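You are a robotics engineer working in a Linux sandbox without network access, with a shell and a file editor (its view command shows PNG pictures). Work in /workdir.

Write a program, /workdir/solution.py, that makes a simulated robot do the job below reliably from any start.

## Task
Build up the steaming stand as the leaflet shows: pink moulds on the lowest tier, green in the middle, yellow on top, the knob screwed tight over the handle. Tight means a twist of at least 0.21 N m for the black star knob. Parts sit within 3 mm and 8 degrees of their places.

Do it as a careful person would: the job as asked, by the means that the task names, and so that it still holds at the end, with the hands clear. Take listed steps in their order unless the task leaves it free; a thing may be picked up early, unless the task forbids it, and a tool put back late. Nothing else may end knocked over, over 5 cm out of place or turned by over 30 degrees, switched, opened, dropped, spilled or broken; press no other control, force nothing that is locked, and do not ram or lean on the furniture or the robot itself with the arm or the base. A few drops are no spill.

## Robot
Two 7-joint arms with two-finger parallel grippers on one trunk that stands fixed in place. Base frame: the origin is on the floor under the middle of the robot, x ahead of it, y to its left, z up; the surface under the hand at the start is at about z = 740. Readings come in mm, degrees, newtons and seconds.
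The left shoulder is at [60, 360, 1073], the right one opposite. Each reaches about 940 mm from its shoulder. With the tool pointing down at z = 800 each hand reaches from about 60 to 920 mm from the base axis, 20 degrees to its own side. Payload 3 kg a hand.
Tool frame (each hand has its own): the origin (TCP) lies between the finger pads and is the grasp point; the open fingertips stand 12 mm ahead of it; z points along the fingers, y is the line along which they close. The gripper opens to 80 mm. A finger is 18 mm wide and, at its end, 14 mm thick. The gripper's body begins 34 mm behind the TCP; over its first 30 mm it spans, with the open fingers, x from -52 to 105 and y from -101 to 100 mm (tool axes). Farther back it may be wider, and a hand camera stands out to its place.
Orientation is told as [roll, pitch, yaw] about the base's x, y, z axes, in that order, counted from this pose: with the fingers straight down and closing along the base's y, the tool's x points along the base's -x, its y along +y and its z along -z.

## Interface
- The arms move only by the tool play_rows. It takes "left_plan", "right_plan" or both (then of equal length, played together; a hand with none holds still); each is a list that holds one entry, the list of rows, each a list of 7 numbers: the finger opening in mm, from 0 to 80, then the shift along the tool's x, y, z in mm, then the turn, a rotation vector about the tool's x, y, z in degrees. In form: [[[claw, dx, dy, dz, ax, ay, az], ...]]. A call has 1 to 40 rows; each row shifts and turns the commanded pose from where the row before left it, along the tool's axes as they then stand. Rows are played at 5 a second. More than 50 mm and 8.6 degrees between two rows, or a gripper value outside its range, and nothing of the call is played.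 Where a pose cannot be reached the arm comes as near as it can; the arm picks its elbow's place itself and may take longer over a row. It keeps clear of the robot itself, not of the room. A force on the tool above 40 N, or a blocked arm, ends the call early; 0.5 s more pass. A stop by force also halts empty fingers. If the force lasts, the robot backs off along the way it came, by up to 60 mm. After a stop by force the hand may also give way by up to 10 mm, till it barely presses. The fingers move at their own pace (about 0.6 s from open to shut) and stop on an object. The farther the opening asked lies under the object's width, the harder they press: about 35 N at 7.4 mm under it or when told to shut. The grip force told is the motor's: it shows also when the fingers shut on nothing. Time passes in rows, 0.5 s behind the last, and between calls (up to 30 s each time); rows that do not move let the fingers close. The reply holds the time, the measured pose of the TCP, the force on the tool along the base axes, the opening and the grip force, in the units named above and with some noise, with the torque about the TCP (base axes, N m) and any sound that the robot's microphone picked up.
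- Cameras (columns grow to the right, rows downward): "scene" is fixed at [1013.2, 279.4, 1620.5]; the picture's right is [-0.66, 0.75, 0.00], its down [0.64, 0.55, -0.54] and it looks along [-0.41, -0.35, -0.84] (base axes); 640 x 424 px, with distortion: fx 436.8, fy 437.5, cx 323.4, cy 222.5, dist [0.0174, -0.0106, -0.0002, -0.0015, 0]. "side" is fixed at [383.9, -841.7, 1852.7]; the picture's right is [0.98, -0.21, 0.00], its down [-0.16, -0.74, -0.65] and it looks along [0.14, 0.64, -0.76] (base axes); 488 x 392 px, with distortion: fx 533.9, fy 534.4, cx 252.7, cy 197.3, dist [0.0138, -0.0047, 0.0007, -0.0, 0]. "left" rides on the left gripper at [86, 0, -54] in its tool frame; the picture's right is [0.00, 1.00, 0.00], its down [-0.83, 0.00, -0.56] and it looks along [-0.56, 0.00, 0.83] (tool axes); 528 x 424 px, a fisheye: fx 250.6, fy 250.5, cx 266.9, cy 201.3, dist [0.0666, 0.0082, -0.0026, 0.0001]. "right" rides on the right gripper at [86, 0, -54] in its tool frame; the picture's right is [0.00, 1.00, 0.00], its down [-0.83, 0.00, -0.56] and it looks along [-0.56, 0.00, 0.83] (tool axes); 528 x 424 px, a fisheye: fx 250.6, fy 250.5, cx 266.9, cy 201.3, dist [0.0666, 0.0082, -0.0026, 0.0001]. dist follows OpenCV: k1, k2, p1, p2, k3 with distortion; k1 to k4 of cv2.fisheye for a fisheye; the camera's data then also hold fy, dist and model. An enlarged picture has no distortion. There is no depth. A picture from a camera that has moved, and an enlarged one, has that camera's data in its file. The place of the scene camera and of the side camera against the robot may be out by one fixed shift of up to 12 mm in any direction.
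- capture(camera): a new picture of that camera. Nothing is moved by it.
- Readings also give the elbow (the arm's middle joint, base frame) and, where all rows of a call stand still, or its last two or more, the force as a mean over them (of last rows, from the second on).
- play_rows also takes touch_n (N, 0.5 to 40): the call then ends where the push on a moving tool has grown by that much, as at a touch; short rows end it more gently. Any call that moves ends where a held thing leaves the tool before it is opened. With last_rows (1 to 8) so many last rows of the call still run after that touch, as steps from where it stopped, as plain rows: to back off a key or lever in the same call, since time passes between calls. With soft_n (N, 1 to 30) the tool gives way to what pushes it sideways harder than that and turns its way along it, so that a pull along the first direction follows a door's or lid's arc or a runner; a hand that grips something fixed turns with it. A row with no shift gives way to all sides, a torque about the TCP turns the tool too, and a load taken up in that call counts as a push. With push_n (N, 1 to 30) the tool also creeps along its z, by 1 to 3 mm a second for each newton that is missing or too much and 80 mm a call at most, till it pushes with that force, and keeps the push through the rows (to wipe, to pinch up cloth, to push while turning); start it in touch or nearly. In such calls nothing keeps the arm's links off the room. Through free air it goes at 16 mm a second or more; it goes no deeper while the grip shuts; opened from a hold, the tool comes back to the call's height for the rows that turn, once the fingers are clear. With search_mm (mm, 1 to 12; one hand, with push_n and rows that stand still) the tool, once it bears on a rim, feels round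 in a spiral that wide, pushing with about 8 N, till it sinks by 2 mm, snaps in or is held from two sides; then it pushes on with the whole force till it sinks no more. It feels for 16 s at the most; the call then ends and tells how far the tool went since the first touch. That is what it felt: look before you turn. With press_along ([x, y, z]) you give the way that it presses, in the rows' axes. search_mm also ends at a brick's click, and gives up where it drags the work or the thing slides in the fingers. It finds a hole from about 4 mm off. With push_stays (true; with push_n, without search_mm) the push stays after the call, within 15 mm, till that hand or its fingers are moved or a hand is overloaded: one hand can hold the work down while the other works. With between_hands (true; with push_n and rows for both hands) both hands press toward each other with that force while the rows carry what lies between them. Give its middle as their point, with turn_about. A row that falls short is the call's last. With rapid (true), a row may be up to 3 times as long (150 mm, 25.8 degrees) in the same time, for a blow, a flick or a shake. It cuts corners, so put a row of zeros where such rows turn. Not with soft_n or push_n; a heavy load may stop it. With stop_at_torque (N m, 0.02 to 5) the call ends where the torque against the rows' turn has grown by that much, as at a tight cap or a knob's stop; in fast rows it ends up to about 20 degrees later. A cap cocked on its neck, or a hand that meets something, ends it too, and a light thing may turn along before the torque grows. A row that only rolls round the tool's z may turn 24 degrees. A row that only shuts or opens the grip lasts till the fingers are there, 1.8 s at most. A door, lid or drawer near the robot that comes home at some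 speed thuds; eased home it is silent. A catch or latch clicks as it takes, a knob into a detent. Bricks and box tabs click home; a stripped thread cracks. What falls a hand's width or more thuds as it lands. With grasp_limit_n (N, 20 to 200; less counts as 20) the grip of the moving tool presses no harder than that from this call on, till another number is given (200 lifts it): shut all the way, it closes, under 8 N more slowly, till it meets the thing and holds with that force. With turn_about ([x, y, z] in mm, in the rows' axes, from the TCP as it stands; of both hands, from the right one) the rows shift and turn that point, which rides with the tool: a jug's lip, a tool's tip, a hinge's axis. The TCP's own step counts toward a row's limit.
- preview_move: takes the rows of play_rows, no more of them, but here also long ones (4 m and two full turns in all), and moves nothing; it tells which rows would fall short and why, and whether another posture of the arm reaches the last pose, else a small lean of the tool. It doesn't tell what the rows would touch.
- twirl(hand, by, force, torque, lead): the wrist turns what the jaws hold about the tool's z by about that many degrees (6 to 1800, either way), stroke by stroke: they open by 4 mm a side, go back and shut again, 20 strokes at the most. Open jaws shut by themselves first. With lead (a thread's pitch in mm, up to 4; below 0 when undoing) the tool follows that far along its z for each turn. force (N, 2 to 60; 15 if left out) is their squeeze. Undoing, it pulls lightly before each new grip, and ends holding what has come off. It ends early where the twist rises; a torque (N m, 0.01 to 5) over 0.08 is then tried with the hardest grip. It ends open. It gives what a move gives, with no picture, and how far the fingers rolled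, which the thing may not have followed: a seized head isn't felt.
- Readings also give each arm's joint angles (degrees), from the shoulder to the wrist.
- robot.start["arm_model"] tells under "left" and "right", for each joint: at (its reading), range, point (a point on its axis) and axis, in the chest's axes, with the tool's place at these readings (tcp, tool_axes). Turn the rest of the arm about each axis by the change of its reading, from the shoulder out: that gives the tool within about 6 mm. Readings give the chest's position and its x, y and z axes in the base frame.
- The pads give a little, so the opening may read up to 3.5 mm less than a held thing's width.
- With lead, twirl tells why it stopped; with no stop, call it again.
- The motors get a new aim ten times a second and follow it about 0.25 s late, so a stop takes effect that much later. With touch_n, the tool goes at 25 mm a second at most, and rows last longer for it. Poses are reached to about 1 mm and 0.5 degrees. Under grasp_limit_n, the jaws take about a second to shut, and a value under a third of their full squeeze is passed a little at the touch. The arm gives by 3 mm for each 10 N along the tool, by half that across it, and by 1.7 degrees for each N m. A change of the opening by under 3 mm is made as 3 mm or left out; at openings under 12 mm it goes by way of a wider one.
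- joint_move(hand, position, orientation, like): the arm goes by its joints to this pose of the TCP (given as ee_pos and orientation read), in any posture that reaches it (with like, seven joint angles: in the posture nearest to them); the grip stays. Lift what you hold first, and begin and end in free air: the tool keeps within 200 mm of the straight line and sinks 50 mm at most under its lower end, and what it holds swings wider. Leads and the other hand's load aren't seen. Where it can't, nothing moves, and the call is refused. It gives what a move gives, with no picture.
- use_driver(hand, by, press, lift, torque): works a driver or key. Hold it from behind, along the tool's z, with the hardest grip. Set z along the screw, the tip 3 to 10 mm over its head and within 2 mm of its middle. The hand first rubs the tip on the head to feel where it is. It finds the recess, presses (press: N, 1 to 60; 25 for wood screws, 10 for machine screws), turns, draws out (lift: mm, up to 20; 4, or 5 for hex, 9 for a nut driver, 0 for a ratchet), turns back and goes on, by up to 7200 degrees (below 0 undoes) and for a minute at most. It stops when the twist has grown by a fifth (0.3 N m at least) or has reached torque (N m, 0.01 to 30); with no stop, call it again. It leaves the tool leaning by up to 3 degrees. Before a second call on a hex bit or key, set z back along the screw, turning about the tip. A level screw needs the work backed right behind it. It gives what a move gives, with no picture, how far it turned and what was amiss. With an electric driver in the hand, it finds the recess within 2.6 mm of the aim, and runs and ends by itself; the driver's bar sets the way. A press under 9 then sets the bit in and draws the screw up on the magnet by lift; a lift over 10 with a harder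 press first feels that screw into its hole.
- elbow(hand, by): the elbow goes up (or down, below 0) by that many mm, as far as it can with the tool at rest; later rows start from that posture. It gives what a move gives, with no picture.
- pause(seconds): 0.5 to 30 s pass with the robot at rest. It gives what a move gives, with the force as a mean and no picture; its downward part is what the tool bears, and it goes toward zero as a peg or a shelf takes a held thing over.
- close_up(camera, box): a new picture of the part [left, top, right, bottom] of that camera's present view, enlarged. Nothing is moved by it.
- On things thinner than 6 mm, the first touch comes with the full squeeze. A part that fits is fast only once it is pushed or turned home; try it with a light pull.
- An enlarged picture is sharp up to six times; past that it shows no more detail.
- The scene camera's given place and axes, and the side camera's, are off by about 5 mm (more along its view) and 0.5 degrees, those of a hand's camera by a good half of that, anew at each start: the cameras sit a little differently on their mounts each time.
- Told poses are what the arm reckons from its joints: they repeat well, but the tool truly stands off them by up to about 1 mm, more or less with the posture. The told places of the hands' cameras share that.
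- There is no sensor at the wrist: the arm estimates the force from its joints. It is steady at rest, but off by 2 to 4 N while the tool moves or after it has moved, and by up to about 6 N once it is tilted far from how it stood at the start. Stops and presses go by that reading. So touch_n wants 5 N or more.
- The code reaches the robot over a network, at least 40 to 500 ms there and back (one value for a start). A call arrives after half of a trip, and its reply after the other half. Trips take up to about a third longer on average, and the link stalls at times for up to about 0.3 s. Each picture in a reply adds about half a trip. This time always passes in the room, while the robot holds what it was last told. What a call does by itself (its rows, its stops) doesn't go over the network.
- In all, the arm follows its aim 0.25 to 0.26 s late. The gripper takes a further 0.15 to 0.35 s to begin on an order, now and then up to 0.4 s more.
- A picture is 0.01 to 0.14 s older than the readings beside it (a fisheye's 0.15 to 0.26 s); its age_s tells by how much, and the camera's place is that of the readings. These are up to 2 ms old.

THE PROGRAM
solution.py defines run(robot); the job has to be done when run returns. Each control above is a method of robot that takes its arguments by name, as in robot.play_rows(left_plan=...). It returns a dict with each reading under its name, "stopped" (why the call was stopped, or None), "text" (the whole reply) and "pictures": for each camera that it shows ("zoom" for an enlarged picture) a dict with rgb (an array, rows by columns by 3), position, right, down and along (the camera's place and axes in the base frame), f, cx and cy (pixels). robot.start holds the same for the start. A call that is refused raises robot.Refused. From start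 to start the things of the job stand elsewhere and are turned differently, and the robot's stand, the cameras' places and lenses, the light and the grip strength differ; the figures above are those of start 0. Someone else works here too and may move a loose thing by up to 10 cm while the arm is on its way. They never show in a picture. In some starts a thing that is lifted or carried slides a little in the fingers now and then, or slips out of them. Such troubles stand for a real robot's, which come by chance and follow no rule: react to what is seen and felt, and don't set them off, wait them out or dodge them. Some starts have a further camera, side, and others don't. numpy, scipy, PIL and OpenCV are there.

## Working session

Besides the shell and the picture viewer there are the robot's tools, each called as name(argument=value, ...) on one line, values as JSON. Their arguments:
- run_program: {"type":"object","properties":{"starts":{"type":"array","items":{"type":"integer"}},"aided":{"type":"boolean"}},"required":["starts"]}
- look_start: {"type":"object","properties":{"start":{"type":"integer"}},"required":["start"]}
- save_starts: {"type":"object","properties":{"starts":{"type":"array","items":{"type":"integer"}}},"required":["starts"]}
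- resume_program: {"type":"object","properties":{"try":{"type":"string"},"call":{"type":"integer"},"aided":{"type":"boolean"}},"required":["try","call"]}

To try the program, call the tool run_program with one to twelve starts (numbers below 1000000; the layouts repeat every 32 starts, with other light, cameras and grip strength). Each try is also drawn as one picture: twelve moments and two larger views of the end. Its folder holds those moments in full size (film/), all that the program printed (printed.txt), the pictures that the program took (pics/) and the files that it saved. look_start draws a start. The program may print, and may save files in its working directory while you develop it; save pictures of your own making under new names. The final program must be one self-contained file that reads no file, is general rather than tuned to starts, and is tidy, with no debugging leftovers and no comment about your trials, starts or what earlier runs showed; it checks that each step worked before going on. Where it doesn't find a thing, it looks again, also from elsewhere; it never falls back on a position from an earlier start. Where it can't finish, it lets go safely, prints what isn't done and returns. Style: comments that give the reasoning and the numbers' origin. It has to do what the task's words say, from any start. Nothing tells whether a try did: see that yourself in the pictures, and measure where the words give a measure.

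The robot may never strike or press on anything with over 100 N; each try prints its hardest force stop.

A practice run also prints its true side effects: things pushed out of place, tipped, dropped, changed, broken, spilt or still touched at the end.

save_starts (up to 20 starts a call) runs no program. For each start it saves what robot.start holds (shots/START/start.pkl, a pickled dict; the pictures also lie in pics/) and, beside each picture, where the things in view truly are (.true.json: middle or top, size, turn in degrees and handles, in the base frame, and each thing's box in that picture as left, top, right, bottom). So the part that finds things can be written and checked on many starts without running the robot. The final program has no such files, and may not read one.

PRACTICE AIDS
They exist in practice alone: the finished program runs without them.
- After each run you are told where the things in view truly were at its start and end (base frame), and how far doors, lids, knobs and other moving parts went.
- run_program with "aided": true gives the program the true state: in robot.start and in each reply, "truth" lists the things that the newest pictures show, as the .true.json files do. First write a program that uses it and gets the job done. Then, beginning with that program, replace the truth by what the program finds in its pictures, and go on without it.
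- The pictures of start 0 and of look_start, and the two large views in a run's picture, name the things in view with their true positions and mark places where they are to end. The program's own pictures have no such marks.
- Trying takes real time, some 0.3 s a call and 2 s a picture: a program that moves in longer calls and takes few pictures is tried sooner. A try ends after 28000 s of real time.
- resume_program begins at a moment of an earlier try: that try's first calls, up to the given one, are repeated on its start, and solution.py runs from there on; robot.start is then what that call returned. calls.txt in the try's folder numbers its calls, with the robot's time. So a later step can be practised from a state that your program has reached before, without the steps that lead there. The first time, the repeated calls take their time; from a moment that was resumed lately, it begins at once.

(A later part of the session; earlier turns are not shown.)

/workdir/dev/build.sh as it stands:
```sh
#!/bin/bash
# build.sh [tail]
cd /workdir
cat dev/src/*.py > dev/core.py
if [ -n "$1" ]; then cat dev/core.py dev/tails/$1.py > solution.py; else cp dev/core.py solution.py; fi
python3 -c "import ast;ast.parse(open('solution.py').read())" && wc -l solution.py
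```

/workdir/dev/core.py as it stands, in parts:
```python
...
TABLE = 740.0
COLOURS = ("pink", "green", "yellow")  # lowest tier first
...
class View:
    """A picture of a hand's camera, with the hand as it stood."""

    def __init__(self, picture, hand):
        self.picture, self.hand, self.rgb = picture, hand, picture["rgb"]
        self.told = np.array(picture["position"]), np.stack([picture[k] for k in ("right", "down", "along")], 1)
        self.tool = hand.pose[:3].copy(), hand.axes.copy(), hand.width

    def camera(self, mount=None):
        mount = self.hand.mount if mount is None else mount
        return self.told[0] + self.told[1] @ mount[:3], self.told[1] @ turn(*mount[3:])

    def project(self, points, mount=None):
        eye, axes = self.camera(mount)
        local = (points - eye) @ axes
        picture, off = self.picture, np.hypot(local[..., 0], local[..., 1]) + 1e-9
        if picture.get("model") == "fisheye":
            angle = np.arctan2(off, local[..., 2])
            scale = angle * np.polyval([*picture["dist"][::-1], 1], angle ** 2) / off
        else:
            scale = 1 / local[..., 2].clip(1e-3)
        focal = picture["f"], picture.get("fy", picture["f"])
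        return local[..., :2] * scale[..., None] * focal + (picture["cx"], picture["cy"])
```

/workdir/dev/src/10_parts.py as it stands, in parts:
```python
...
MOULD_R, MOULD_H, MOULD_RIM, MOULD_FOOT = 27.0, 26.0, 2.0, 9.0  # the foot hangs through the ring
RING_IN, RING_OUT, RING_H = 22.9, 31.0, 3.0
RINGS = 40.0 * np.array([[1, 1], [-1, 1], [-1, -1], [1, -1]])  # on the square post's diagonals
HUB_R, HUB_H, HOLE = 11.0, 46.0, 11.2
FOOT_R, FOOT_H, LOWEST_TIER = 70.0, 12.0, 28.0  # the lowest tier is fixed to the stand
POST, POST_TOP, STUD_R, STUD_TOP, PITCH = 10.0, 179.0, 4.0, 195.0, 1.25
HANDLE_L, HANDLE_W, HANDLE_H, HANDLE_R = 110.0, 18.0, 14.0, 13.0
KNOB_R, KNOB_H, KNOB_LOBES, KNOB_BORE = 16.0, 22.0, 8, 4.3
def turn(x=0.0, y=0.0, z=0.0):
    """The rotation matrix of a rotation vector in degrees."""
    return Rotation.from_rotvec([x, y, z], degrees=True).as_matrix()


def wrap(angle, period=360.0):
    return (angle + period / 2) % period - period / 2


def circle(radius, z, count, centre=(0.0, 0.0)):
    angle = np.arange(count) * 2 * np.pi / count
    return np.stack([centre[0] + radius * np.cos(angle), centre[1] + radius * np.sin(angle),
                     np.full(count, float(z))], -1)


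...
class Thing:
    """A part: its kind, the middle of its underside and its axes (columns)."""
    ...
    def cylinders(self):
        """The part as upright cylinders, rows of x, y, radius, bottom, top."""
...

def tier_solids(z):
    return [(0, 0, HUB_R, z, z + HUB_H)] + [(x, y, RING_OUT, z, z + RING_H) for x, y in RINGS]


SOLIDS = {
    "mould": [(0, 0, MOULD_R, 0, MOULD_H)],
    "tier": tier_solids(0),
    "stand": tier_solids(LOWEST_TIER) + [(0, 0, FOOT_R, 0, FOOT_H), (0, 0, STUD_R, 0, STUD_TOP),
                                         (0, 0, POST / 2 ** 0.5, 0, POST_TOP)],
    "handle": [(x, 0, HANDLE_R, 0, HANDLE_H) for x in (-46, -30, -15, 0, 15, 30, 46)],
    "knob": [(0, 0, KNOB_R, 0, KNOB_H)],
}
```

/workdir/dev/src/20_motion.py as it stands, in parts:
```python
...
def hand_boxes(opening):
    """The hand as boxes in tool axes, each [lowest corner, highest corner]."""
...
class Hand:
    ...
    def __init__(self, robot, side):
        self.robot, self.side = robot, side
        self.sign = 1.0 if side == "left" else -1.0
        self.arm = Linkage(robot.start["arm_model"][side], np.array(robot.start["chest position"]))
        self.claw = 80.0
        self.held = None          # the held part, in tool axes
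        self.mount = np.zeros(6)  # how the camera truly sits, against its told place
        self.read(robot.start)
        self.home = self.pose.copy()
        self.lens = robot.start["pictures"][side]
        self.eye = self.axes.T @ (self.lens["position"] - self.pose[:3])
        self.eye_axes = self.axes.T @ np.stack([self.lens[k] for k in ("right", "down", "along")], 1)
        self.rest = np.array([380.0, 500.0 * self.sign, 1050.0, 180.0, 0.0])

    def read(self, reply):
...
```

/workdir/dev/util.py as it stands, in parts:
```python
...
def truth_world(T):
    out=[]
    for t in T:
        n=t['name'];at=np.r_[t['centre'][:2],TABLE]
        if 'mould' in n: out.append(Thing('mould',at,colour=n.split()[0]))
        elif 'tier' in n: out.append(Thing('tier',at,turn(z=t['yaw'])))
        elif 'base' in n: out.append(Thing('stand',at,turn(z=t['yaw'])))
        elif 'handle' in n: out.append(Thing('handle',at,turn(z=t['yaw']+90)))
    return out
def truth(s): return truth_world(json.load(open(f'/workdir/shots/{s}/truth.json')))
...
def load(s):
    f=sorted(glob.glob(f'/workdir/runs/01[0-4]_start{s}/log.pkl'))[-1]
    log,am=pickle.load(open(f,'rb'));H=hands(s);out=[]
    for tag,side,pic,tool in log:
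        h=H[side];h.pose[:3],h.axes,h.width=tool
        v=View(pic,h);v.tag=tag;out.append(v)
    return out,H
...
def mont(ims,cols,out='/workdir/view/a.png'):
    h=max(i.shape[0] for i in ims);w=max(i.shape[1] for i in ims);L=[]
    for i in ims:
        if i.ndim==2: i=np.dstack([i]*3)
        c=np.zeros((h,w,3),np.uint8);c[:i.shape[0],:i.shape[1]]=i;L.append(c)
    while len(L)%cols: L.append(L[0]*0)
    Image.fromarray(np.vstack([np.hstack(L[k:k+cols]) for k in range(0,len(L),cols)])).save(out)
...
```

View /workdir/view/a.png

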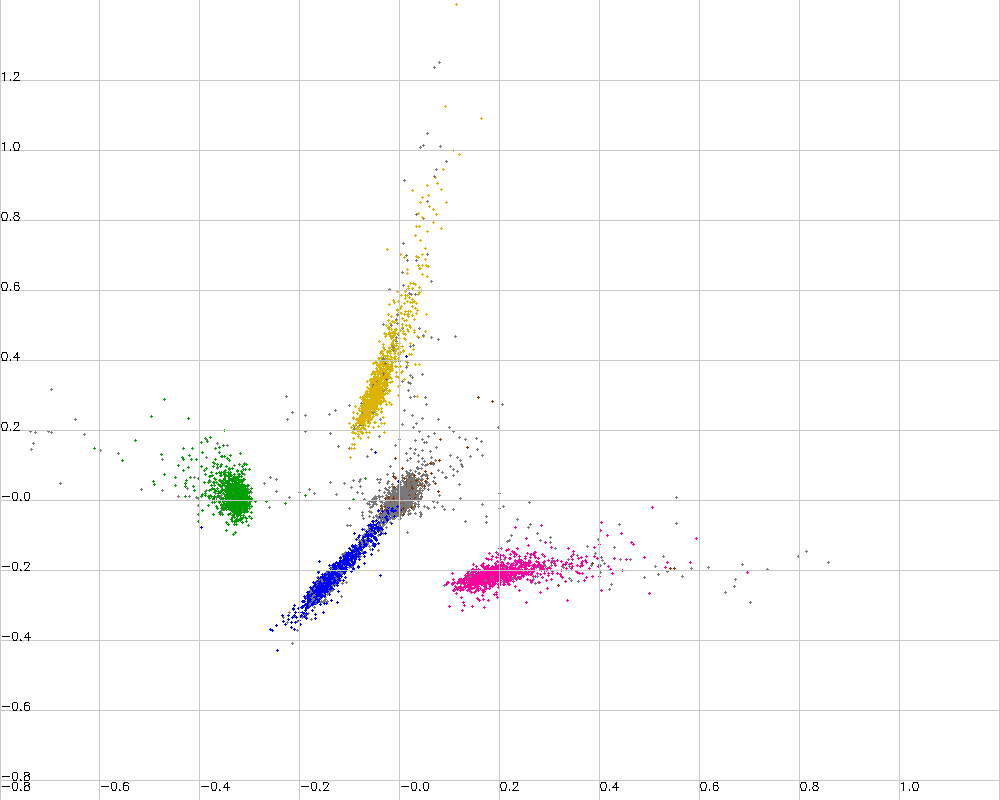

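```bash
cd /workdir; sed -i "s/turn(z=t\['yaw'\]+90)/turn(z=t['yaw'])/" dev/util.py dev/t_plan.py dev/tails/gather.py
cat > dev/src/30_vision.py <<'E'


# ---------------------------------------------------------------------------------------------
# Seeing. Colour tells roughly where a part may be; its outline, laid over the picture's edges,
# tells whether it is there and exactly how it stands.
# ---------------------------------------------------------------------------------------------
# A part's outline is rows of: point, direction of the edge, outward normal of the wall at that
# edge, and when the edge shows clearly: always, with the wall turned away, or with it facing us.
ALWAYS, AWAY, FACING = 0, -1, 1


def loop(points, shows, hollow=False):
    """The outline rows of a closed level curve that runs counter-clockwise."""
    along = np.roll(points, -1, 0) - np.roll(points, 1, 0)
    along /= np.linalg.norm(along, axis=1, keepdims=True)
    return np.c_[points, along, np.cross(along, [0, 0, -1 if hollow else 1]), np.full(len(points), shows)]


def line(start, end, count, outward=(0, 0, 0), shows=ALWAYS):
    along = np.subtract(end, start) / np.linalg.norm(np.subtract(end, start))
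    return np.c_[np.linspace(start, end, count), np.tile([*along, *outward, shows], (count, 1))]


def around(rows, count):
    """The rows, repeated evenly round the part's axis."""
    spins = [turn(z=360 * k / count).T for k in range(count)]
    return np.vstack([np.c_[rows[:, :3] @ s, rows[:, 3:6] @ s, rows[:, 6:9] @ s, rows[:, 9]] for s in spins])


def square(width, z, count):
    return around(line((width / 2, -0.38 * width, z), (width / 2, 0.38 * width, z), count), 4)


def star(radius, z):
    """The knob's lobed outline, with a lobe along x; the valleys lie 8.5 % deeper."""
    points = circle(radius, z, 64)
    points[:, :2] *= 0.9575 + 0.0425 * np.cos(np.arange(64) * 2 * np.pi * KNOB_LOBES / 64)[:, None]
    return points


def outlines():
    # A ring is so thin that its upper and lower edges blur together where its wall is in sight.
    ring = np.vstack([loop(circle(RING_OUT, RING_H, 48, RINGS[0]), AWAY),
                      loop(circle(RING_IN, RING_H, 48, RINGS[0]), AWAY, hollow=True)])
    side = [line((16, y, HANDLE_H - 1), (52, y, HANDLE_H - 1), 12, (0, np.sign(y), 0))
            for y in (-HANDLE_W / 2, HANDLE_W / 2)]
    end = line((HANDLE_L / 2, -6, HANDLE_H - 1), (HANDLE_L / 2, 6, HANDLE_H - 1), 8, (1, 0, 0))
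    return {
        "mould": np.vstack([loop(circle(MOULD_R, MOULD_H, 72), ALWAYS),
                            loop(circle(MOULD_R - MOULD_RIM, MOULD_H, 36), FACING, hollow=True),
                            loop(circle(MOULD_R, MOULD_FOOT, 48), FACING)]),
        "tier": np.vstack([around(ring[np.hypot(*ring[:, :2].T) > 27], 4), square(HOLE, HUB_H, 6),
                           loop(circle(HUB_R, HUB_H - 1, 24), AWAY)]),
        "post": np.vstack([loop(circle(STUD_R - 0.9, STUD_TOP, 32), ALWAYS), square(POST, POST_TOP, 8),
                           loop(circle(STUD_R, STUD_TOP - 1, 32), AWAY)]),
        "handle": np.vstack([around(np.vstack([*side, end]), 2), square(HOLE, HANDLE_H, 6),
                             loop(circle(HANDLE_R, HANDLE_H, 24), AWAY)]),
        "knob": np.vstack([loop(star(KNOB_R - 1.2, KNOB_H), ALWAYS), loop(star(KNOB_R, KNOB_H - 1.5), AWAY),
                           loop(circle(KNOB_BORE, KNOB_H, 24), ALWAYS, hollow=True)]),
    }


OUTLINES = outlines()


def chroma(rgb):
    """Red against green, and yellow against blue: logarithms of ratios, which shadows leave alone."""
    tone = np.log(cv2.GaussianBlur(rgb.astype(np.float32), (0, 0), 0.8) + 6)
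    return np.dstack([tone[..., 0] - tone[..., 1], tone[..., :2].mean(2) - tone[..., 2]])


def sample(image, pixels):
    pixels = pixels.astype(np.float32)
    return cv2.remap(image, pixels[..., 0], pixels[..., 1], cv2.INTER_LINEAR, borderMode=cv2.BORDER_REPLICATE)


def level_grid(low, high, z, step):
    x, y = np.meshgrid(*[np.arange(a, b + 1e-6, step) for a, b in zip(low, high)], indexing="ij")
    return np.dstack([x, y, np.full_like(x, z)])


class View:
    """A picture of a hand's camera, with the hand as it stood."""
    # Each material's bearing in the plane of chroma(), seen from the table's brown: middle and
    # half width. The steel parts and the black knob are both grey.
    HUES = {"pink": (-35, 32), "green": (172, 24), "yellow": (96, 24), "grey": (235, 24), "wood": (35, 28)}

    def __init__(self, picture, hand):
        self.picture, self.hand, self.rgb = picture, hand, picture["rgb"]
        self.told = np.array(picture["position"]), np.stack([picture[k] for k in ("right", "down", "along")], 1)
        self.tool = hand.pose[:3].copy(), hand.axes.copy(), hand.width
        self.tone = np.log(cv2.GaussianBlur(self.rgb.astype(np.float32), (0, 0), 1.0) + 12)
        self.slopes = np.gradient(self.tone, axis=(1, 0))

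    def camera(self, mount=None):
        mount = self.hand.mount if mount is None else mount
        return self.told[0] + self.told[1] @ mount[:3], self.told[1] @ turn(*mount[3:])

    @property
    def eye(self):
        return self.camera()[0]

    def project(self, points, mount=None):
        eye, axes = self.camera(mount)
        local = (points - eye) @ axes
        picture, off = self.picture, np.hypot(local[..., 0], local[..., 1]) + 1e-9
        if picture.get("model") == "fisheye":
            angle = np.arctan2(off, local[..., 2])
            scale = angle * np.polyval([*picture["dist"][::-1], 1], angle ** 2) / off
        else:
            scale = 1 / local[..., 2].clip(1e-3)
        focal = picture["f"], picture.get("fy", picture["f"])
        return local[..., :2] * scale[..., None] * focal + (picture["cx"], picture["cy"])

    def shows(self, points, things=()):
        """Which points lie in the picture, hidden neither by the hand nor by the things."""
        eye, axes = self.camera()
        pixels, rays = self.project(points), eye - points
        length = np.linalg.norm(rays, axis=-1)
        seen = (pixels > 4).all(-1) & (pixels < np.array(self.rgb.shape[1::-1]) - 5).all(-1)
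        seen &= -rays @ axes[:, 2] > 0.52 * length  # the fisheye's circle ends 60 degrees out
        at, tool, width = self.tool
        start, inverse = (points - at) @ tool, 1 / (rays @ tool + 1e-9)
        for low, high in hand_boxes(width)[[0, *range(-6, 0)]]:
            enter, leave = (low - start) * inverse, (high - start) * inverse
            seen &= np.minimum(enter, leave).max(-1).clip(0.02) > np.maximum(enter, leave).min(-1)
        for x, y, radius, bottom, top in (row for thing in things for row in thing.cylinders()):
            if top - bottom > FOOT_H + 1:  # rings and the foot hide next to nothing
                first, last = ((bottom - points[..., 2]) / rays[..., 2]).clip(0), (top - points[..., 2]) / rays[..., 2]
                off, level = points[..., :2] - (x, y), rays[..., :2]
                nearest = (-(off * level).sum(-1) / ((level ** 2).sum(-1) + 1e-9)).clip(first, np.maximum(first, last))
                through = np.linalg.norm(off + nearest[..., None] * level, axis=-1) < radius - 0.3
                seen &= ~(through & ((last - first) * rays[..., 2] > 2))
        return seen

    def cover(self, material):
        """How surely each pixel shows that material, 0 to 1; with None, anything but the table."""
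        tint = chroma(self.rgb) - self.hand.brown
        strength = ((np.hypot(tint[..., 0], tint[..., 1]) - 0.07) / 0.07).clip(0, 1)
        if material is None:
            return strength
        middle, half = self.HUES[material]
        off = np.abs(wrap(np.degrees(np.arctan2(tint[..., 1], tint[..., 0])) - middle))
        return (strength * ((half - off) / 8 + 0.5).clip(0, 1)).astype(np.float32)

    def outline(self, things, others=None):
        """The things' edges that show from here: points and directions. With others, hidden ones are left out."""
        rows = [np.c_[t.points(o[:, :3]), o[:, 3:6] @ t.axes.T, o[:, 6:9] @ t.axes.T, o[:, 9]]
                for t in things for o in [OUTLINES[t.kind]]]
        rows = np.vstack(rows)
        rays = self.eye - rows[:, :3]
        facing = (rays * rows[:, 6:9]).sum(1) / np.linalg.norm(rays, axis=1)
        rows = rows[np.where(rows[:, 9] == AWAY, facing < 0.04, (rows[:, 9] == ALWAYS) | (facing > 0.15))]
        if others is not None:
            rows = rows[self.shows(rows[:, :3], [*things, *others])]
        return rows[:, :3], rows[:, 3:6]

    def edges(self, points, along, reach):
        """Searches across the outline for edges that run like it, up to reach pixels away.

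        Returns the points' pixels and normals, and for steps along each normal the offset and
        the weight of an edge (0 where there is none).
        """
        pixels = self.project(points)
        run = self.project(points + 0.05 * along) - pixels
        normals = run[:, ::-1] * (1, -1) / np.linalg.norm(run, axis=1, keepdims=True)
        steps = np.arange(-2 * int(reach) - 3, 2 * int(reach) + 4) / 2
        dx, dy = (sample(slope, pixels[:, None] + normals[:, None] * steps[:, None]) for slope in self.slopes)
        nx, ny = normals[:, 0, None, None], normals[:, 1, None, None]
        across, askew = np.linalg.norm(dx * nx + dy * ny, axis=2), np.linalg.norm(dx * ny - dy * nx, axis=2)
        across = cv2.GaussianBlur(across, (5, 1), 1.0)
        before, here, after = across[:, :-2], across[:, 1:-1], across[:, 2:]
        # 0.012 per pixel is about what the pictures' grain reaches.
        peak = (here > before) & (here >= after) & (here > 0.012) & (here > 1.7 * askew[:, 1:-1])
        offsets = steps[1:-1] + 0.25 * (after - before) / np.where(peak, 2 * here - before - after, np.inf)
        return pixels, normals, offsets, peak * here / (here + 0.03)


def shifted(things, pivot, shift, spin):
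    return [t.moved(pivot + shift + spin @ (t.at - pivot), spin @ t.axes) for t in things]


def sweep(view, things, reach, turns):
    """Slides and turns the things, as one, over the table; returns them where their outline fits best."""
    step, middle = 1.25, things[0].at
    points, _ = view.outline(things)
    z = np.median(points[:, 2])

    def flat(points):
        return (view.eye + (points - view.eye) * ((z - view.eye[2]) / (points[:, 2:] - view.eye[2])))[:, :2]

    size = int(np.linalg.norm(flat(points) - middle[:2], axis=1).max() / step) + 8
    slide = int(reach / step)
    half = (size + slide) * step
    tone = sample(view.tone, view.project(level_grid(middle[:2] - half, middle[:2] + half, z, step)))
    dx, dy = np.gradient(tone, axis=(0, 1))
    # Doubled angles make an edge count the same whichever side is the brighter.
    field = np.dstack([(dx * dx - dy * dy).sum(2), (2 * dx * dy).sum(2)])
    field = cv2.GaussianBlur(field / ((dx * dx + dy * dy).sum(2, keepdims=True) + 0.04 ** 2), (0, 0), 0.8)
    best = (-np.inf, things)
    for angle in turns:
        turned = shifted(things, middle, 0, turn(z=angle))
        points, along = view.outline(turned)
        run = flat(points + along) - flat(points)
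        double = 2 * np.arctan2(run[:, 1], run[:, 0])
        cells = np.round((flat(points) - middle[:2]) / step).astype(int).clip(-size, size) + size
        pattern = np.zeros((2 * size + 1, 2 * size + 1, 2), np.float32)
        np.add.at(pattern, tuple(cells.T), -np.c_[np.cos(double), np.sin(double)] / len(points))
        scores = cv2.matchTemplate(field, pattern, cv2.TM_CCORR)
        if scores.max() > best[0]:
            cell = np.array(np.unravel_index(scores.argmax(), scores.shape))
            best = (scores.max(), shifted(turned, middle, np.r_[(cell - slide) * step, 0], np.eye(3)))
    return best[1]


@dataclass
class Fit:
    """Where the things are, which share of their outline has an edge under it, and how much of it is in sight."""
    things: list
    match: float = 0.0
    sight: float = 0.0

    @property
    def thing(self):
        return self.things[0]


def fit(view, things, spread, others=(), bearing=0.0):
    """Moves the things, as one, onto the picture's edges.

    spread tells how far off they may be: along x, y, z and about x, y, z, with x at that bearing.
    """
    spread, basis, moved = np.array(spread, float) + 1e-3, turn(z=bearing), np.zeros(6)
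    trials = np.random.default_rng(0).uniform(-1, 1, (2500, 6))
    trials[0] = 0
    # First a search among many trial poses, which neighbouring edges cannot lead astray; then
    # least squares on the nearest edges.
    for share in (1, 0.5, 0.25, 0.12, 0, 0, 0):
        points, along = view.outline(things, others)
        if len(points) < 12:
            return Fit(things)
        pivot = things[0].points(OUTLINES[things[0].kind][:, :3].mean(0))
        ways = [np.tile(axis, (len(points), 1)) for axis in basis.T]
        ways += [np.radians(np.cross(axis, points - pivot)) for axis in basis.T]
        flow = np.stack([view.project(points + 0.1 * way) - view.project(points) for way in ways], -1) * 10 * spread
        reach = min(share * np.abs(flow).sum(2).max() / 1.5, 120) + 3
        _, normals, offsets, weights = view.edges(points, along, reach)
        gain = (flow * normals[..., None]).sum(1)
        if share:
            moves = share * gain @ trials.T
            blur = max(0.22 * moves.std(), 0.8) * 2
            ramp = np.arange(-int(2 * blur), int(2 * blur) + 1)
            padded = np.pad(weights, ((0, 0), (ramp[-1], ramp[-1])))
            near = np.max([padded[:, k:k + weights.shape[1]] * np.exp(-0.5 * (r / blur) ** 2)
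                           for k, r in enumerate(ramp)], 0)
            cells = np.round(2 * moves + weights.shape[1] // 2).astype(int).clip(0, weights.shape[1] - 1)
            scores = np.take_along_axis(near, cells, 1).mean(0) - 0.01 * ((moved + share * trials) ** 2).sum(1)
            change = share * trials[scores.argmax()]
        else:
            nearest = (weights / (1 + offsets ** 2)).argmax(1)[:, None]
            offset, weight = (np.take_along_axis(a, nearest, 1)[:, 0] for a in (offsets, weights))
            trust = weight / (1 + offset ** 2)
            change = np.linalg.solve(gain.T @ (trust[:, None] * gain) + 4 * np.eye(6),
                                     gain.T @ (trust * offset) - 4 * moved)
        moved += change
        change *= spread
        things = shifted(things, pivot, basis @ change[:3], turn(*basis @ change[3:]))
    # An edge counts if it lies within a pixel or, in enlarged pictures, within the 0.3 mm that the sizes are good to.
    pixel = np.linalg.norm(pivot - view.eye) / view.picture["f"]
    match = np.mean((weight > 0) & (np.abs(offset) < max(1.0, 0.3 / pixel)))
    return Fit(things, match, len(points) / len(view.outline(things)[0]))
E
python3 - <<'E'
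p='/workdir/dev/src/10_parts.py';s=open(p).read()
a=s.index('def tier_solids');
s=s[:a]+'''SOLIDS = {
    "mould": [(0, 0, MOULD_R, MOULD_FOOT, MOULD_H), (0, 0, RING_IN - 1, 0, MOULD_FOOT)],
    "tier": [(0, 0, HUB_R, 0, HUB_H)] + [(x, y, RING_OUT, 0, RING_H) for x, y in RINGS],
    "post": [(0, 0, FOOT_R, 0, FOOT_H), (0, 0, POST / 2 ** 0.5, 0, POST_TOP), (0, 0, STUD_R, 0, STUD_TOP)],
    "handle": [(x, 0, HANDLE_R, 0, HANDLE_H) for x in (-46, -30, -15, 0, 15, 30, 46)],
    "knob": [(0, 0, KNOB_R, 0, KNOB_H)],
}
'''
open(p,'w').write(s)
p='/workdir/dev/src/20_motion.py';s=open(p).read()
s=s.replace('''        self.rest = np.array''','''        # Most of the first picture's upper half is bare table.
        self.brown = np.median(chroma(self.lens["rgb"])[30:260, 90:-90], axis=(0, 1))
        self.rest = np.array''')
open(p,'w').write(s)
p='/workdir/dev/util.py';s=open(p).read()
s=s.replace("out.append(Thing('stand',at,turn(z=t['yaw'])))","out+=[Thing('post',at,turn(z=t['yaw'])),Thing('tier',at+[0,0,LOWEST_TIER],turn(z=t['yaw']))]")
s=s.replace("        v=View(pic,h);v.tag=tag","        if tag=='start': h.brown=np.median(chroma(pic['rgb'])[30:260,90:-90],axis=(0,1))\n        v=View(pic,h);v.tag=tag")
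open(p,'w').write(s)
E
dev/build.sh; cat > dev/t_cov.py <<'E'
from util import *
ims=[]
for s,k in ((1,0),(4,6),(7,12),(23,13)):
    V,H=load(s);v=V[k];print(v.tag,v.hand.brown)
    o=np.zeros(v.rgb.shape,np.float32)
    for m,c in dict(pink=(255,0,160),green=(0,200,0),yellow=(255,230,0),grey=(120,160,255),wood=(255,110,0)).items(): o+=v.cover(m)[...,None]*np.array(c)
    ims+=[v.rgb,o.clip(0,255).astype(np.uint8)]
mont(ims,4)
E
python3 dev/t_cov.py
```

```text
655 solution.py
start [0.21 0.38]
far [0.2  0.37]
mid [0.2  0.37]
far [0.24 0.43]
```

View /workdir/view/a.png

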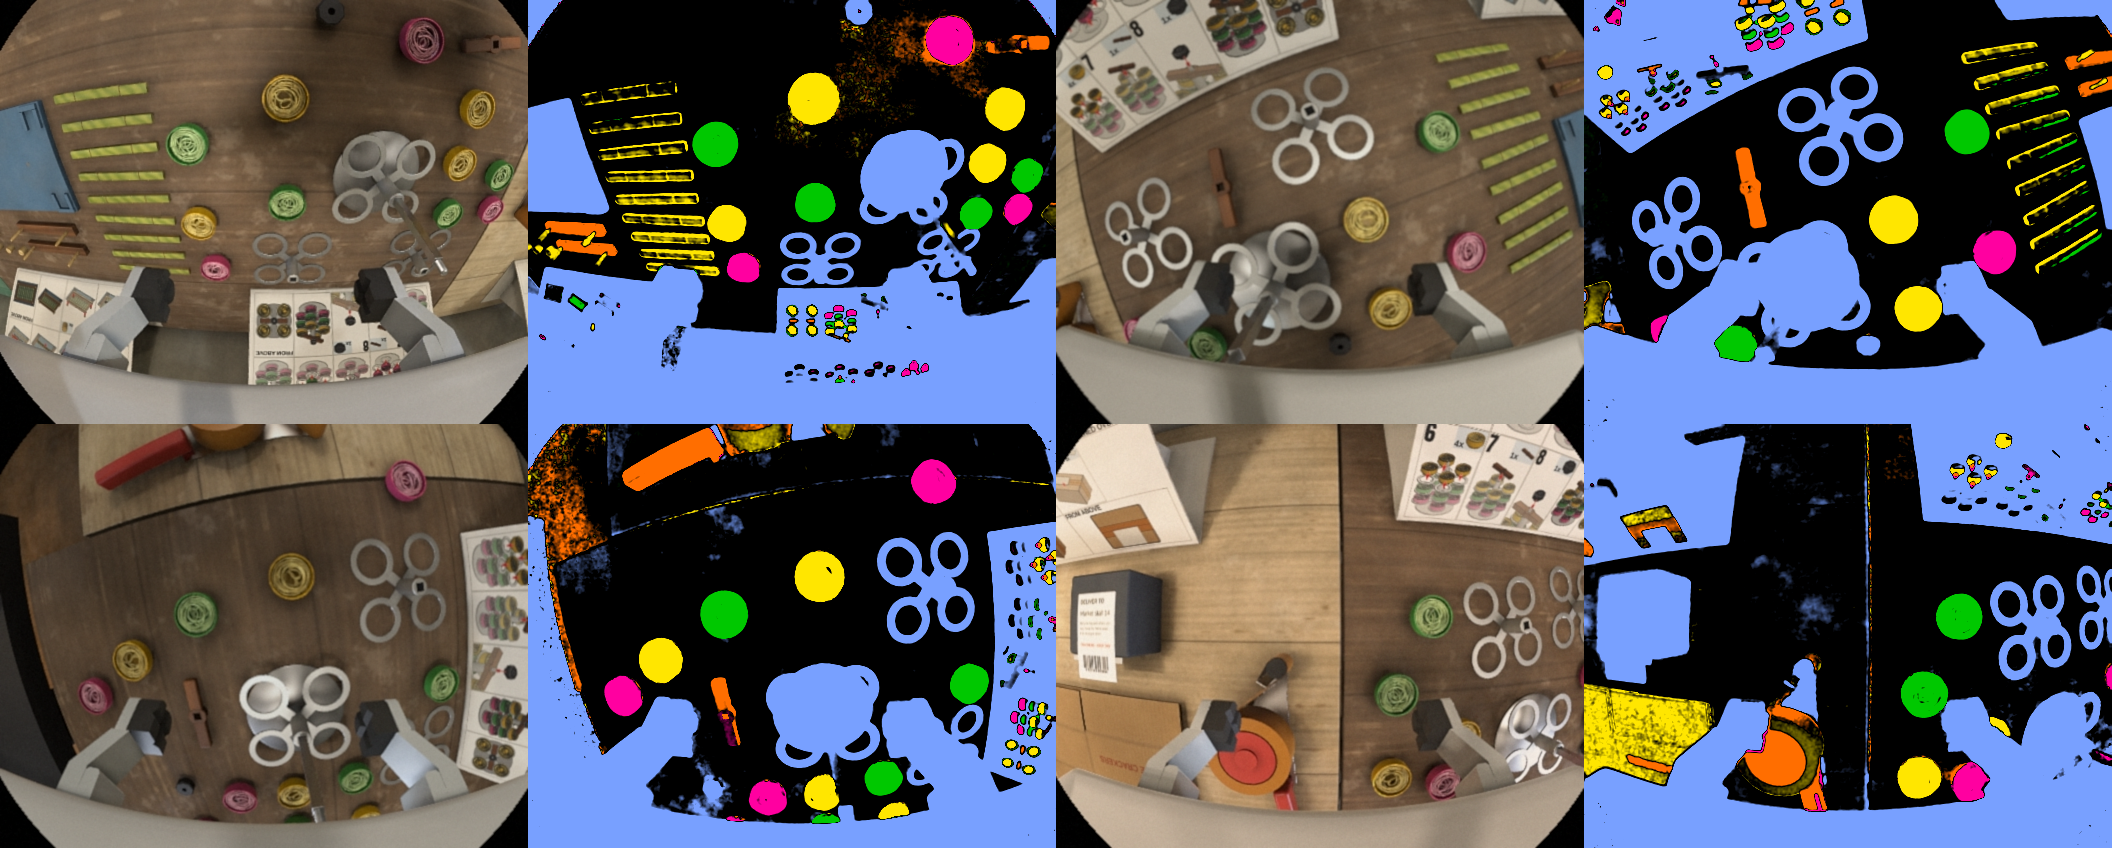

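```bash
cd /workdir; sed -i 's/"wood": (35, 28)/"wood": (22, 38)/' dev/src/30_vision.py; cat >> dev/src/30_vision.py <<'E'


# How each part is searched for: its material, the height and radius of its patch of colour, how
# much of that patch it fills at least, how far it may lie from the patch's middle, and its turns.
LOOKS = {
    "mould": (None, 20, 24, 0.55, 12, [0]),
    "tier": ("grey", 3, 76, 0.16, 36, range(0, 90, 4)),
    "handle": ("wood", 12, 48, 0.08, 30, range(0, 180, 5)),
    "knob": ("grey", 18, 13, 0.45, 10, range(0, 45, 9)),
}


def patches(view, material, z, radius, fill, known, count):
    """The middles of the best patches of that material on bare table, outside the known things."""
    step = 3.0
    grid = level_grid(view.eye[:2] - 390, view.eye[:2] + 390, z, step)
    rays = view.eye - grid
    # Seen more than 55 degrees from above, parts hide each other and their outlines flatten.
    free = view.shows(grid, known) & (np.hypot(rays[..., 0], rays[..., 1]) < 1.43 * rays[..., 2])
    cover = sample(view.cover(material), view.project(grid)) * free

    def total(image, reach):
        ticks = np.arange(-int(reach / step), int(reach / step) + 1) * step
        disc = (np.hypot(*np.meshgrid(ticks, ticks)) <= reach).astype(np.float32)
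        return cv2.filter2D(image.astype(np.float32), -1, disc, borderType=cv2.BORDER_CONSTANT), disc.sum()

    inside, area = total(cover, radius)
    (near, near_area), (far, far_area) = total(cover, radius + 14), total(cover, radius + 26)
    score, middles = inside / area - 0.7 * (far - near) / (far_area - near_area), []
    while len(middles) < count and score.max() > fill:
        middles.append(grid[np.unravel_index(score.argmax(), score.shape)])
        score[np.linalg.norm(grid - middles[-1], axis=2) < 1.3 * radius + 10] = -1
    return middles


def tinted(view, thing, others=()):
    """The share of the thing's top that shows its own colour."""
    rim, _ = view.outline([thing], others)
    if thing.kind == "tier":
        top = thing.points(np.vstack([circle((RING_IN + RING_OUT) / 2, RING_H, 12, ring) for ring in RINGS]))
    else:
        middle = thing.points([0, 0, OUTLINES[thing.kind][0, 2]])
        top = middle + 0.7 * (rim - middle)
    top = top[view.shows(top, others)]
    cover = view.cover(thing.colour or LOOKS[thing.kind][0])
    return sample(cover, view.project(top)[None]).mean() if len(top) else 0.0


def find_near(view, guess, reach, others=()):
    """The part as it lies on the table within reach of the guess, or None."""
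    turns = LOOKS[guess.kind][-1]
    found = fit(view, sweep(view, [guess], reach, turns), (3, 3, 0, 0, 0, 5 * (len(turns) > 1)), others)
    found.tint = tinted(view, found.thing, others)
    return found


def spot(view, kind, colour, known):
    """The parts of that kind and colour that lie upright on the table and are not yet known."""
    material, height, radius, fill, reach, _ = LOOKS[kind]
    found = []
    for middle in patches(view, colour or material, TABLE + height, radius, fill, known, 5):
        found.append(find_near(view, Thing(kind, np.r_[middle[:2], TABLE], colour=colour), reach, known))
    return found
E
dev/build.sh; cat > dev/t_det.py <<'E'
from util import *
S=[int(a) for a in sys.argv[1:]] or [1,2,3,4,5,7,10,14,16,18,20,23,25]
rows=[]
for s in S:
    V,H=load(s);W=truth(s);st=[t for t in W if t.kind=='post' or t.at[2]>745]
    for k,v in enumerate(V):
        if v.tag=='cal': continue
        for kind,col in [('mould',c) for c in COLOURS]+[('tier',''),('handle',''),('knob','')]:
            t0=time.time()
            for f in spot(v,kind,col,st):
                c=[t for t in W if t.kind==kind and t.colour==col and t.at[2]<745]
                d=min([np.linalg.norm(t.at-f.thing.at) for t in c]) if c else -1
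                rows.append((s,k,kind,col,d,f.match,f.sight,f.tint,*f.thing.at[:2],f.thing.yaw,time.time()-t0))
pickle.dump(rows,open('dev/det.pkl','wb'))
for kind in ('mould','tier','handle'):
    R=np.array([r[4:8]+r[-1:] for r in rows if r[2]==kind])
    g=R[R[:,0]<7];b=R[R[:,0]>=7]
    print(kind,len(g),len(b),'t',R[:,-1].mean());print(' good pct',np.percentile(g[:,:4],[0,5,25,50,95],axis=0).T.tolist().__repr__()[:0]);print(np.percentile(g[:,:4],[0,5,25,50,95],axis=0).T)
    if len(b): print(' bad',b[np.argsort(-b[:,1])[:8],:4])
for s in S:
    print(s,[(round(r[8]),round(r[9]),round(r[5],2),round(r[7],1)) for r in rows if r[2]=='knob' and r[0]==s and r[5]>0.35].__repr__().replace('np.float64','').replace('np.float32',''))
E
time python3 dev/t_det.py 1 4 7 23
```

```text
718 solution.py
mould 185 55 t 0.1971340109904607
 good pct 
[[0.06 0.75 1.84 3.01 6.36]
 [0.42 0.55 0.7  0.78 0.89]
 [0.37 0.57 1.   1.   1.  ]
 [0.9  0.98 1.   1.   1.  ]]
 bad [[7.56 0.89 1.   1.  ]
 [7.91 0.89 1.   0.98]
 [7.15 0.85 1.   1.  ]
 [7.85 0.82 0.51 1.  ]
 [8.41 0.8  1.   1.  ]
 [7.91 0.8  0.97 1.  ]
 [7.35 0.79 1.   1.  ]
 [9.3  0.79 1.   1.  ]]
tier 19 126 t 0.6369570699231378
 good pct 
[[1.1  1.41 2.52 2.79 5.99]
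 [0.7  0.76 0.83 0.87 0.93]
 [0.33 0.56 0.92 0.96 1.  ]
 [1.   1.   1.   1.   1.  ]]
 bad [[  9.54   0.9    0.96   1.  ]
 [ 79.87   0.5    0.77   0.51]
 [201.74   0.49   0.8    0.92]
 [ 77.58   0.48   0.98   0.87]
 [191.24   0.47   0.77   0.9 ]
 [186.26   0.47   0.58   0.92]
 [198.92   0.47   0.8    0.84]
 [113.04   0.46   0.96   0.5 ]]
handle 11 102 t 0.5386234426920393
 good pct 
[[1.2  1.75 2.64 3.69 5.72]
 [0.5  0.52 0.55 0.65 0.78]
 [0.65 0.75 0.98 1.   1.  ]
 [0.37 0.42 0.78 0.89 0.99]]
 bad [[  7.35   0.77   1.     0.54]
 [671.64   0.63   1.     0.65]
 [269.41   0.61   0.31   0.11]
 [388.82   0.59   0.32   0.01]
 [373.98   0.58   1.     1.  ]
 [243.39   0.57   1.     1.  ]
 [441.91   0.57   1.     1.  ]
 [368.82   0.56   1.     1.  ]]
1 [(453, -238, (0.8), (1.0)), (810, -29, (0.48), (0.9)), (880, -259, (0.72), (1.0)), (706, -672, (0.52), (1.0)), (560, 272, (0.35), (1.0)), (766, 249, (0.63), (0.9)), (787, 569, (0.62), (1.0)), (451, -239, (0.74), (1.0)), (219, -547, (0.4), (1.0)), (202, -352, (0.51), (1.0)), (457, -237, (0.73), (1.0)), (164, 465, (0.4), (1.0)), (227, -211, (0.39), (1.0)), (689, 255, (0.38), (0.9)), (394, 191, (0.37), (1.0)), (757, 247, (0.58), (1.0)), (717, -110, (0.35), (1.0)), (695, 252, (0.41), (1.0)), (740, 252, (0.49), (1.0))]
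4 [(593, -129, (0.87), (1.0)), (717, -52, (0.38), (1.0)), (592, -128, (0.88), (1.0)), (797, 513, (0.41), (1.0)), (589, -129, (0.78), (1.0)), (595, -132, (0.72), (1.0)), (601, -127, (0.83), (1.0)), (997, -76, (0.37), (1.0)), (680, -22, (0.35), (0.9)), (593, -129, (0.85), (1.0)), (164, 463, (0.48), (1.0)), (738, 297, (0.4), (0.9)), (734, -97, (0.35), (1.0)), (794, 310, (0.71), (1.0))]
7 [(457, -49, (0.69), (1.0)), (705, -469, (0.61), (1.0)), (539, -434, (0.36), (0.9)), (456, -53, (0.72), (1.0)), (453, -53, (0.64), (1.0)), (590, 66, (0.37), (1.0)), (257, -132, (0.36), (0.9)), (555, -459, (0.45), (1.0)), (950, 196, (0.37), (1.0)), (458, -54, (0.71), (1.0)), (165, 463, (0.38), (1.0)), (192, 437, (0.37), (0.9)), (449, -54, (0.77), (1.0)), (737, 485, (0.58), (0.9)), (602, 57, (0.39), (1.0))]
23 [(546, -324, (0.7), (0.9)), (711, -647, (0.43), (1.0)), (555, -644, (0.38), (1.0)), (643, -116, (0.48), (1.0)), (551, -325, (0.64), (1.0)), (549, -326, (0.76), (1.0)), (550, -326, (0.57), (1.0)), (169, 462, (0.36), (1.0)), (597, -199, (0.38), (0.7)), (393, 188, (0.41), (1.0)), (936, -86, (0.49), (1.0)), (573, -165, (0.41), (1.0)), (736, 249, (0.42), (1.0))]
real	1m2.081s
user	1m53.534s
sys	0m0.809s
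```

```bash
cd /workdir; python3 - <<'E'
p='/workdir/dev/src/30_vision.py';s=open(p).read()
s=s.replace('''    sight: float = 0.0

''','''    sight: float = 0.0
    pairs: tuple = ()  # the matched points in the first thing's axes, their pixels and their normals

''')
s=s.replace("        _, normals, offsets, weights = view.edges(points, along, reach)","        pixels, normals, offsets, weights = view.edges(points, along, reach)\n        local = (points - things[0].at) @ things[0].axes")
s=s.replace('''    match = np.mean((weight > 0) & (np.abs(offset) < max(1.0, 0.3 / pixel)))
    return Fit(things, match, len(points) / len(view.outline(things)[0]))
''','''    hit = (weight > 0) & (np.abs(offset) < max(1.0, 0.3 / pixel))
    return Fit(things, hit.mean(), len(points) / len(view.outline(things)[0]),
               (local[hit], (pixels + offset[:, None] * normals)[hit], normals[hit]))


def solve_mount(sightings, height):
    """How a camera truly sits on its hand, from views of one tier at a known height.

    Returns the mount and the largest disagreement that is left between the views.
    """
    first = sightings[0][1].thing

    def misses(x):
        mount, slips = x[:6], x[10:].reshape(-1, 3)
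        # The mount is off by some 4 mm and 0.3 degrees, each told pose by a quarter of a millimetre.
        rows = [mount / (4, 4, 6, 0.3, 0.3, 0.3), [(x[8] - height) / ZSIG], slips.ravel() / 0.25]
        for (view, found), slip in zip(sightings, slips):
            local, pixels, normals = found.pairs
            yaw = x[9] + 90 * np.round((found.thing.yaw - x[9]) / 90)
            points = x[6:9] + slip + local @ turn(z=yaw).T
            rows.append(((view.project(points, mount) - pixels) * normals).sum(1) / 2)
        return np.concatenate(rows)

    x = least_squares(misses, np.r_[np.zeros(6), first.at, first.yaw, np.zeros(3 * len(sightings))]).x
    global LAST; LAST = x
    return x[:6], np.abs(x[10:]).max()
ZSIG=5
''')
open(p,'w').write(s)
E
dev/build.sh; cat > dev/t_cal.py <<'E'
import util,core
from util import *
S=[int(a) for a in sys.argv[1:]] or [1,2,3,4,5,7,10,14,16,18,20,23,25]
M={}
for s in S:
    V,H=load(s);W=truth(s);post=[t for t in W if t.kind=='post'];tier=[t for t in W if t.at[2]>745]
    for side,h in H.items():
        F=[]
        for v in V:
            if v.tag=='cal' and v.hand is h:
                f=fit(v,sweep(v,tier,14,[-4,0,4]),(3,3,8,1,1,3),post);F.append((v,f))
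        m,e=solve_mount(F,TABLE+LOWEST_TIER);x=core.LAST
        print(s,side,[round(float(f.match),2) for v,f in F],m,round(e,2),x[6:9]-tier[0].at,round(x[9]-tier[0].yaw,1));M[s,side]=m
pickle.dump(M,open('dev/mounts.pkl','wb'))
E
time python3 dev/t_cal.py
```

```text
745 solution.py
1 left [0.89, 0.82, 0.93, 0.96] [ 0.02  2.24  3.07  0.22 -0.12 -0.16] 0.15 [ 1.14 -0.09  1.21] -0.0
1 right [0.89, 0.94, 0.9, 0.95] [ 1.38  0.98  1.13  0.13  0.11 -0.02] 0.3 [0.9  0.5  0.46] -0.0
2 left [0.95, 0.84, 0.86, 0.91] [-1.29  1.7   2.29 -0.12  0.17 -0.15] 0.28 [-1.76  0.1   0.4 ] 0.0
2 right [0.89, 0.87, 0.83, 0.89] [-0.97 -1.53  6.71 -0.15  0.01 -0.15] 0.13 [0.46 0.36 0.72] 0.1
3 left [0.91, 0.8, 0.86, 0.94] [ 2.47  0.12  1.25 -0.08 -0.07 -0.15] 0.19 [-0.25  0.2   1.04] -0.2
3 right [0.91, 0.91, 0.76, 0.92] [-0.72 -0.91 -3.2  -0.01  0.   -0.14] 0.14 [-0.19  1.   -0.62] -0.4
4 left [0.91, 0.87, 0.87, 0.94] [ 0.45 -1.65  2.09 -0.28 -0.07 -0.05] 0.2 [ 0.32 -0.51  0.71] -0.0
4 right [0.86, 0.87, 0.81, 0.88] [ 1.4   1.89 -2.78  0.14 -0.29 -0.06] 0.22 [ 0.63  0.52 -0.26] -0.0
5 left [0.88, 0.78, 0.87, 0.89] [-1.52  3.   -0.06 -0.19 -0.06  0.03] 0.17 [0.3  0.21 1.25] 0.1
5 right [0.91, 0.94, 0.91, 0.97] [ 0.73 -3.24 -1.14  0.01 -0.15  0.12] 0.4 [ 0.01  0.6  -1.14] 0.3
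7 left [0.9, 0.8, 0.83, 0.89] [ 2.15 -1.25  4.56  0.21 -0.11 -0.11] 0.18 [ 0.17 -0.44  1.5 ] 0.4
7 right [0.89, 0.87, 0.79, 0.87] [-1.64  0.15 -2.22 -0.01  0.3  -0.02] 0.17 [-0.25  0.88 -0.47] 0.3
10 left [0.92, 0.77, 0.93, 0.96] [-2.84  0.8  -1.99  0.09 -0.01 -0.01] 0.36 [0.42 0.86 0.79] -0.2
10 right [0.89, 0.93, 0.87, 0.97] [ 1.28 -0.22 -0.99 -0.06 -0.11  0.15] 0.31 [ 0.35  0.3  -0.17] 0.0
14 left [0.9, 0.78, 0.88, 0.93] [ 2.5   2.6  -3.5   0.28  0.01  0.05] 0.18 [ 0.15 -0.02  1.14] -0.1
14 right [0.87, 0.92, 0.78, 0.94] [-1.1  -0.15 -0.45 -0.46 -0.19  0.04] 0.25 [-1.09 -0.35  0.32] -0.1
16 left [0.97, 0.93, 0.9, 0.89] [-2.41  3.16 -5.44 -0.12 -0.   -0.09] 0.23 [-0.52  0.39  1.26] -0.3
16 right [0.78, 0.94, 0.89, 0.93] [-1.97 -1.5  -2.9   0.02 -0.03  0.12] 0.51 [0.31 0.56 0.04] -0.3
18 left [0.95, 0.84, 0.91, 0.93] [ 0.91 -2.63  0.18  0.15  0.02 -0.04] 0.62 [ 0.18 -0.15  1.87] 0.4
18 right [0.89, 0.88, 0.79, 0.89] [ 0.3  -0.45  0.97 -0.03 -0.09 -0.03] 0.21 [-1.37  1.54 -0.71] 0.4
20 left [0.83, 0.8, 0.8, 0.89] [-2.56 -0.29 -2.32  0.07 -0.1  -0.  ] 0.38 [ 0.67 -0.19  1.8 ] 0.5
20 right [0.84, 0.89, 0.81, 0.9] [ 0.54 -0.26  2.33 -0.37  0.01  0.1 ] 0.31 [-1.08 -1.04 -0.38] 0.4
23 left [0.9, 0.82, 0.88, 0.91] [-1.26 -3.56 -3.   -0.02 -0.06  0.02] 0.36 [0.8  0.58 1.05] 0.2
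23 right [0.9, 0.92, 0.82, 0.93] [-0.75 -0.55  7.76 -0.01  0.02  0.19] 0.21 [-0.07  1.1  -0.33] 0.1
25 left [0.93, 0.82, 0.9, 0.94] [ 1.76 -2.27 -3.31  0.21 -0.   -0.24] 0.21 [-0.54  0.95  1.89] 0.1
25 right [0.86, 0.87, 0.75, 0.92] [ 2.61 -2.21 -1.52  0.24  0.11  0.13] 0.25 [ 0.78  0.89 -0.47] 0.1
real	0m9.463s
user	0m17.525s
sys	0m0.450s
```

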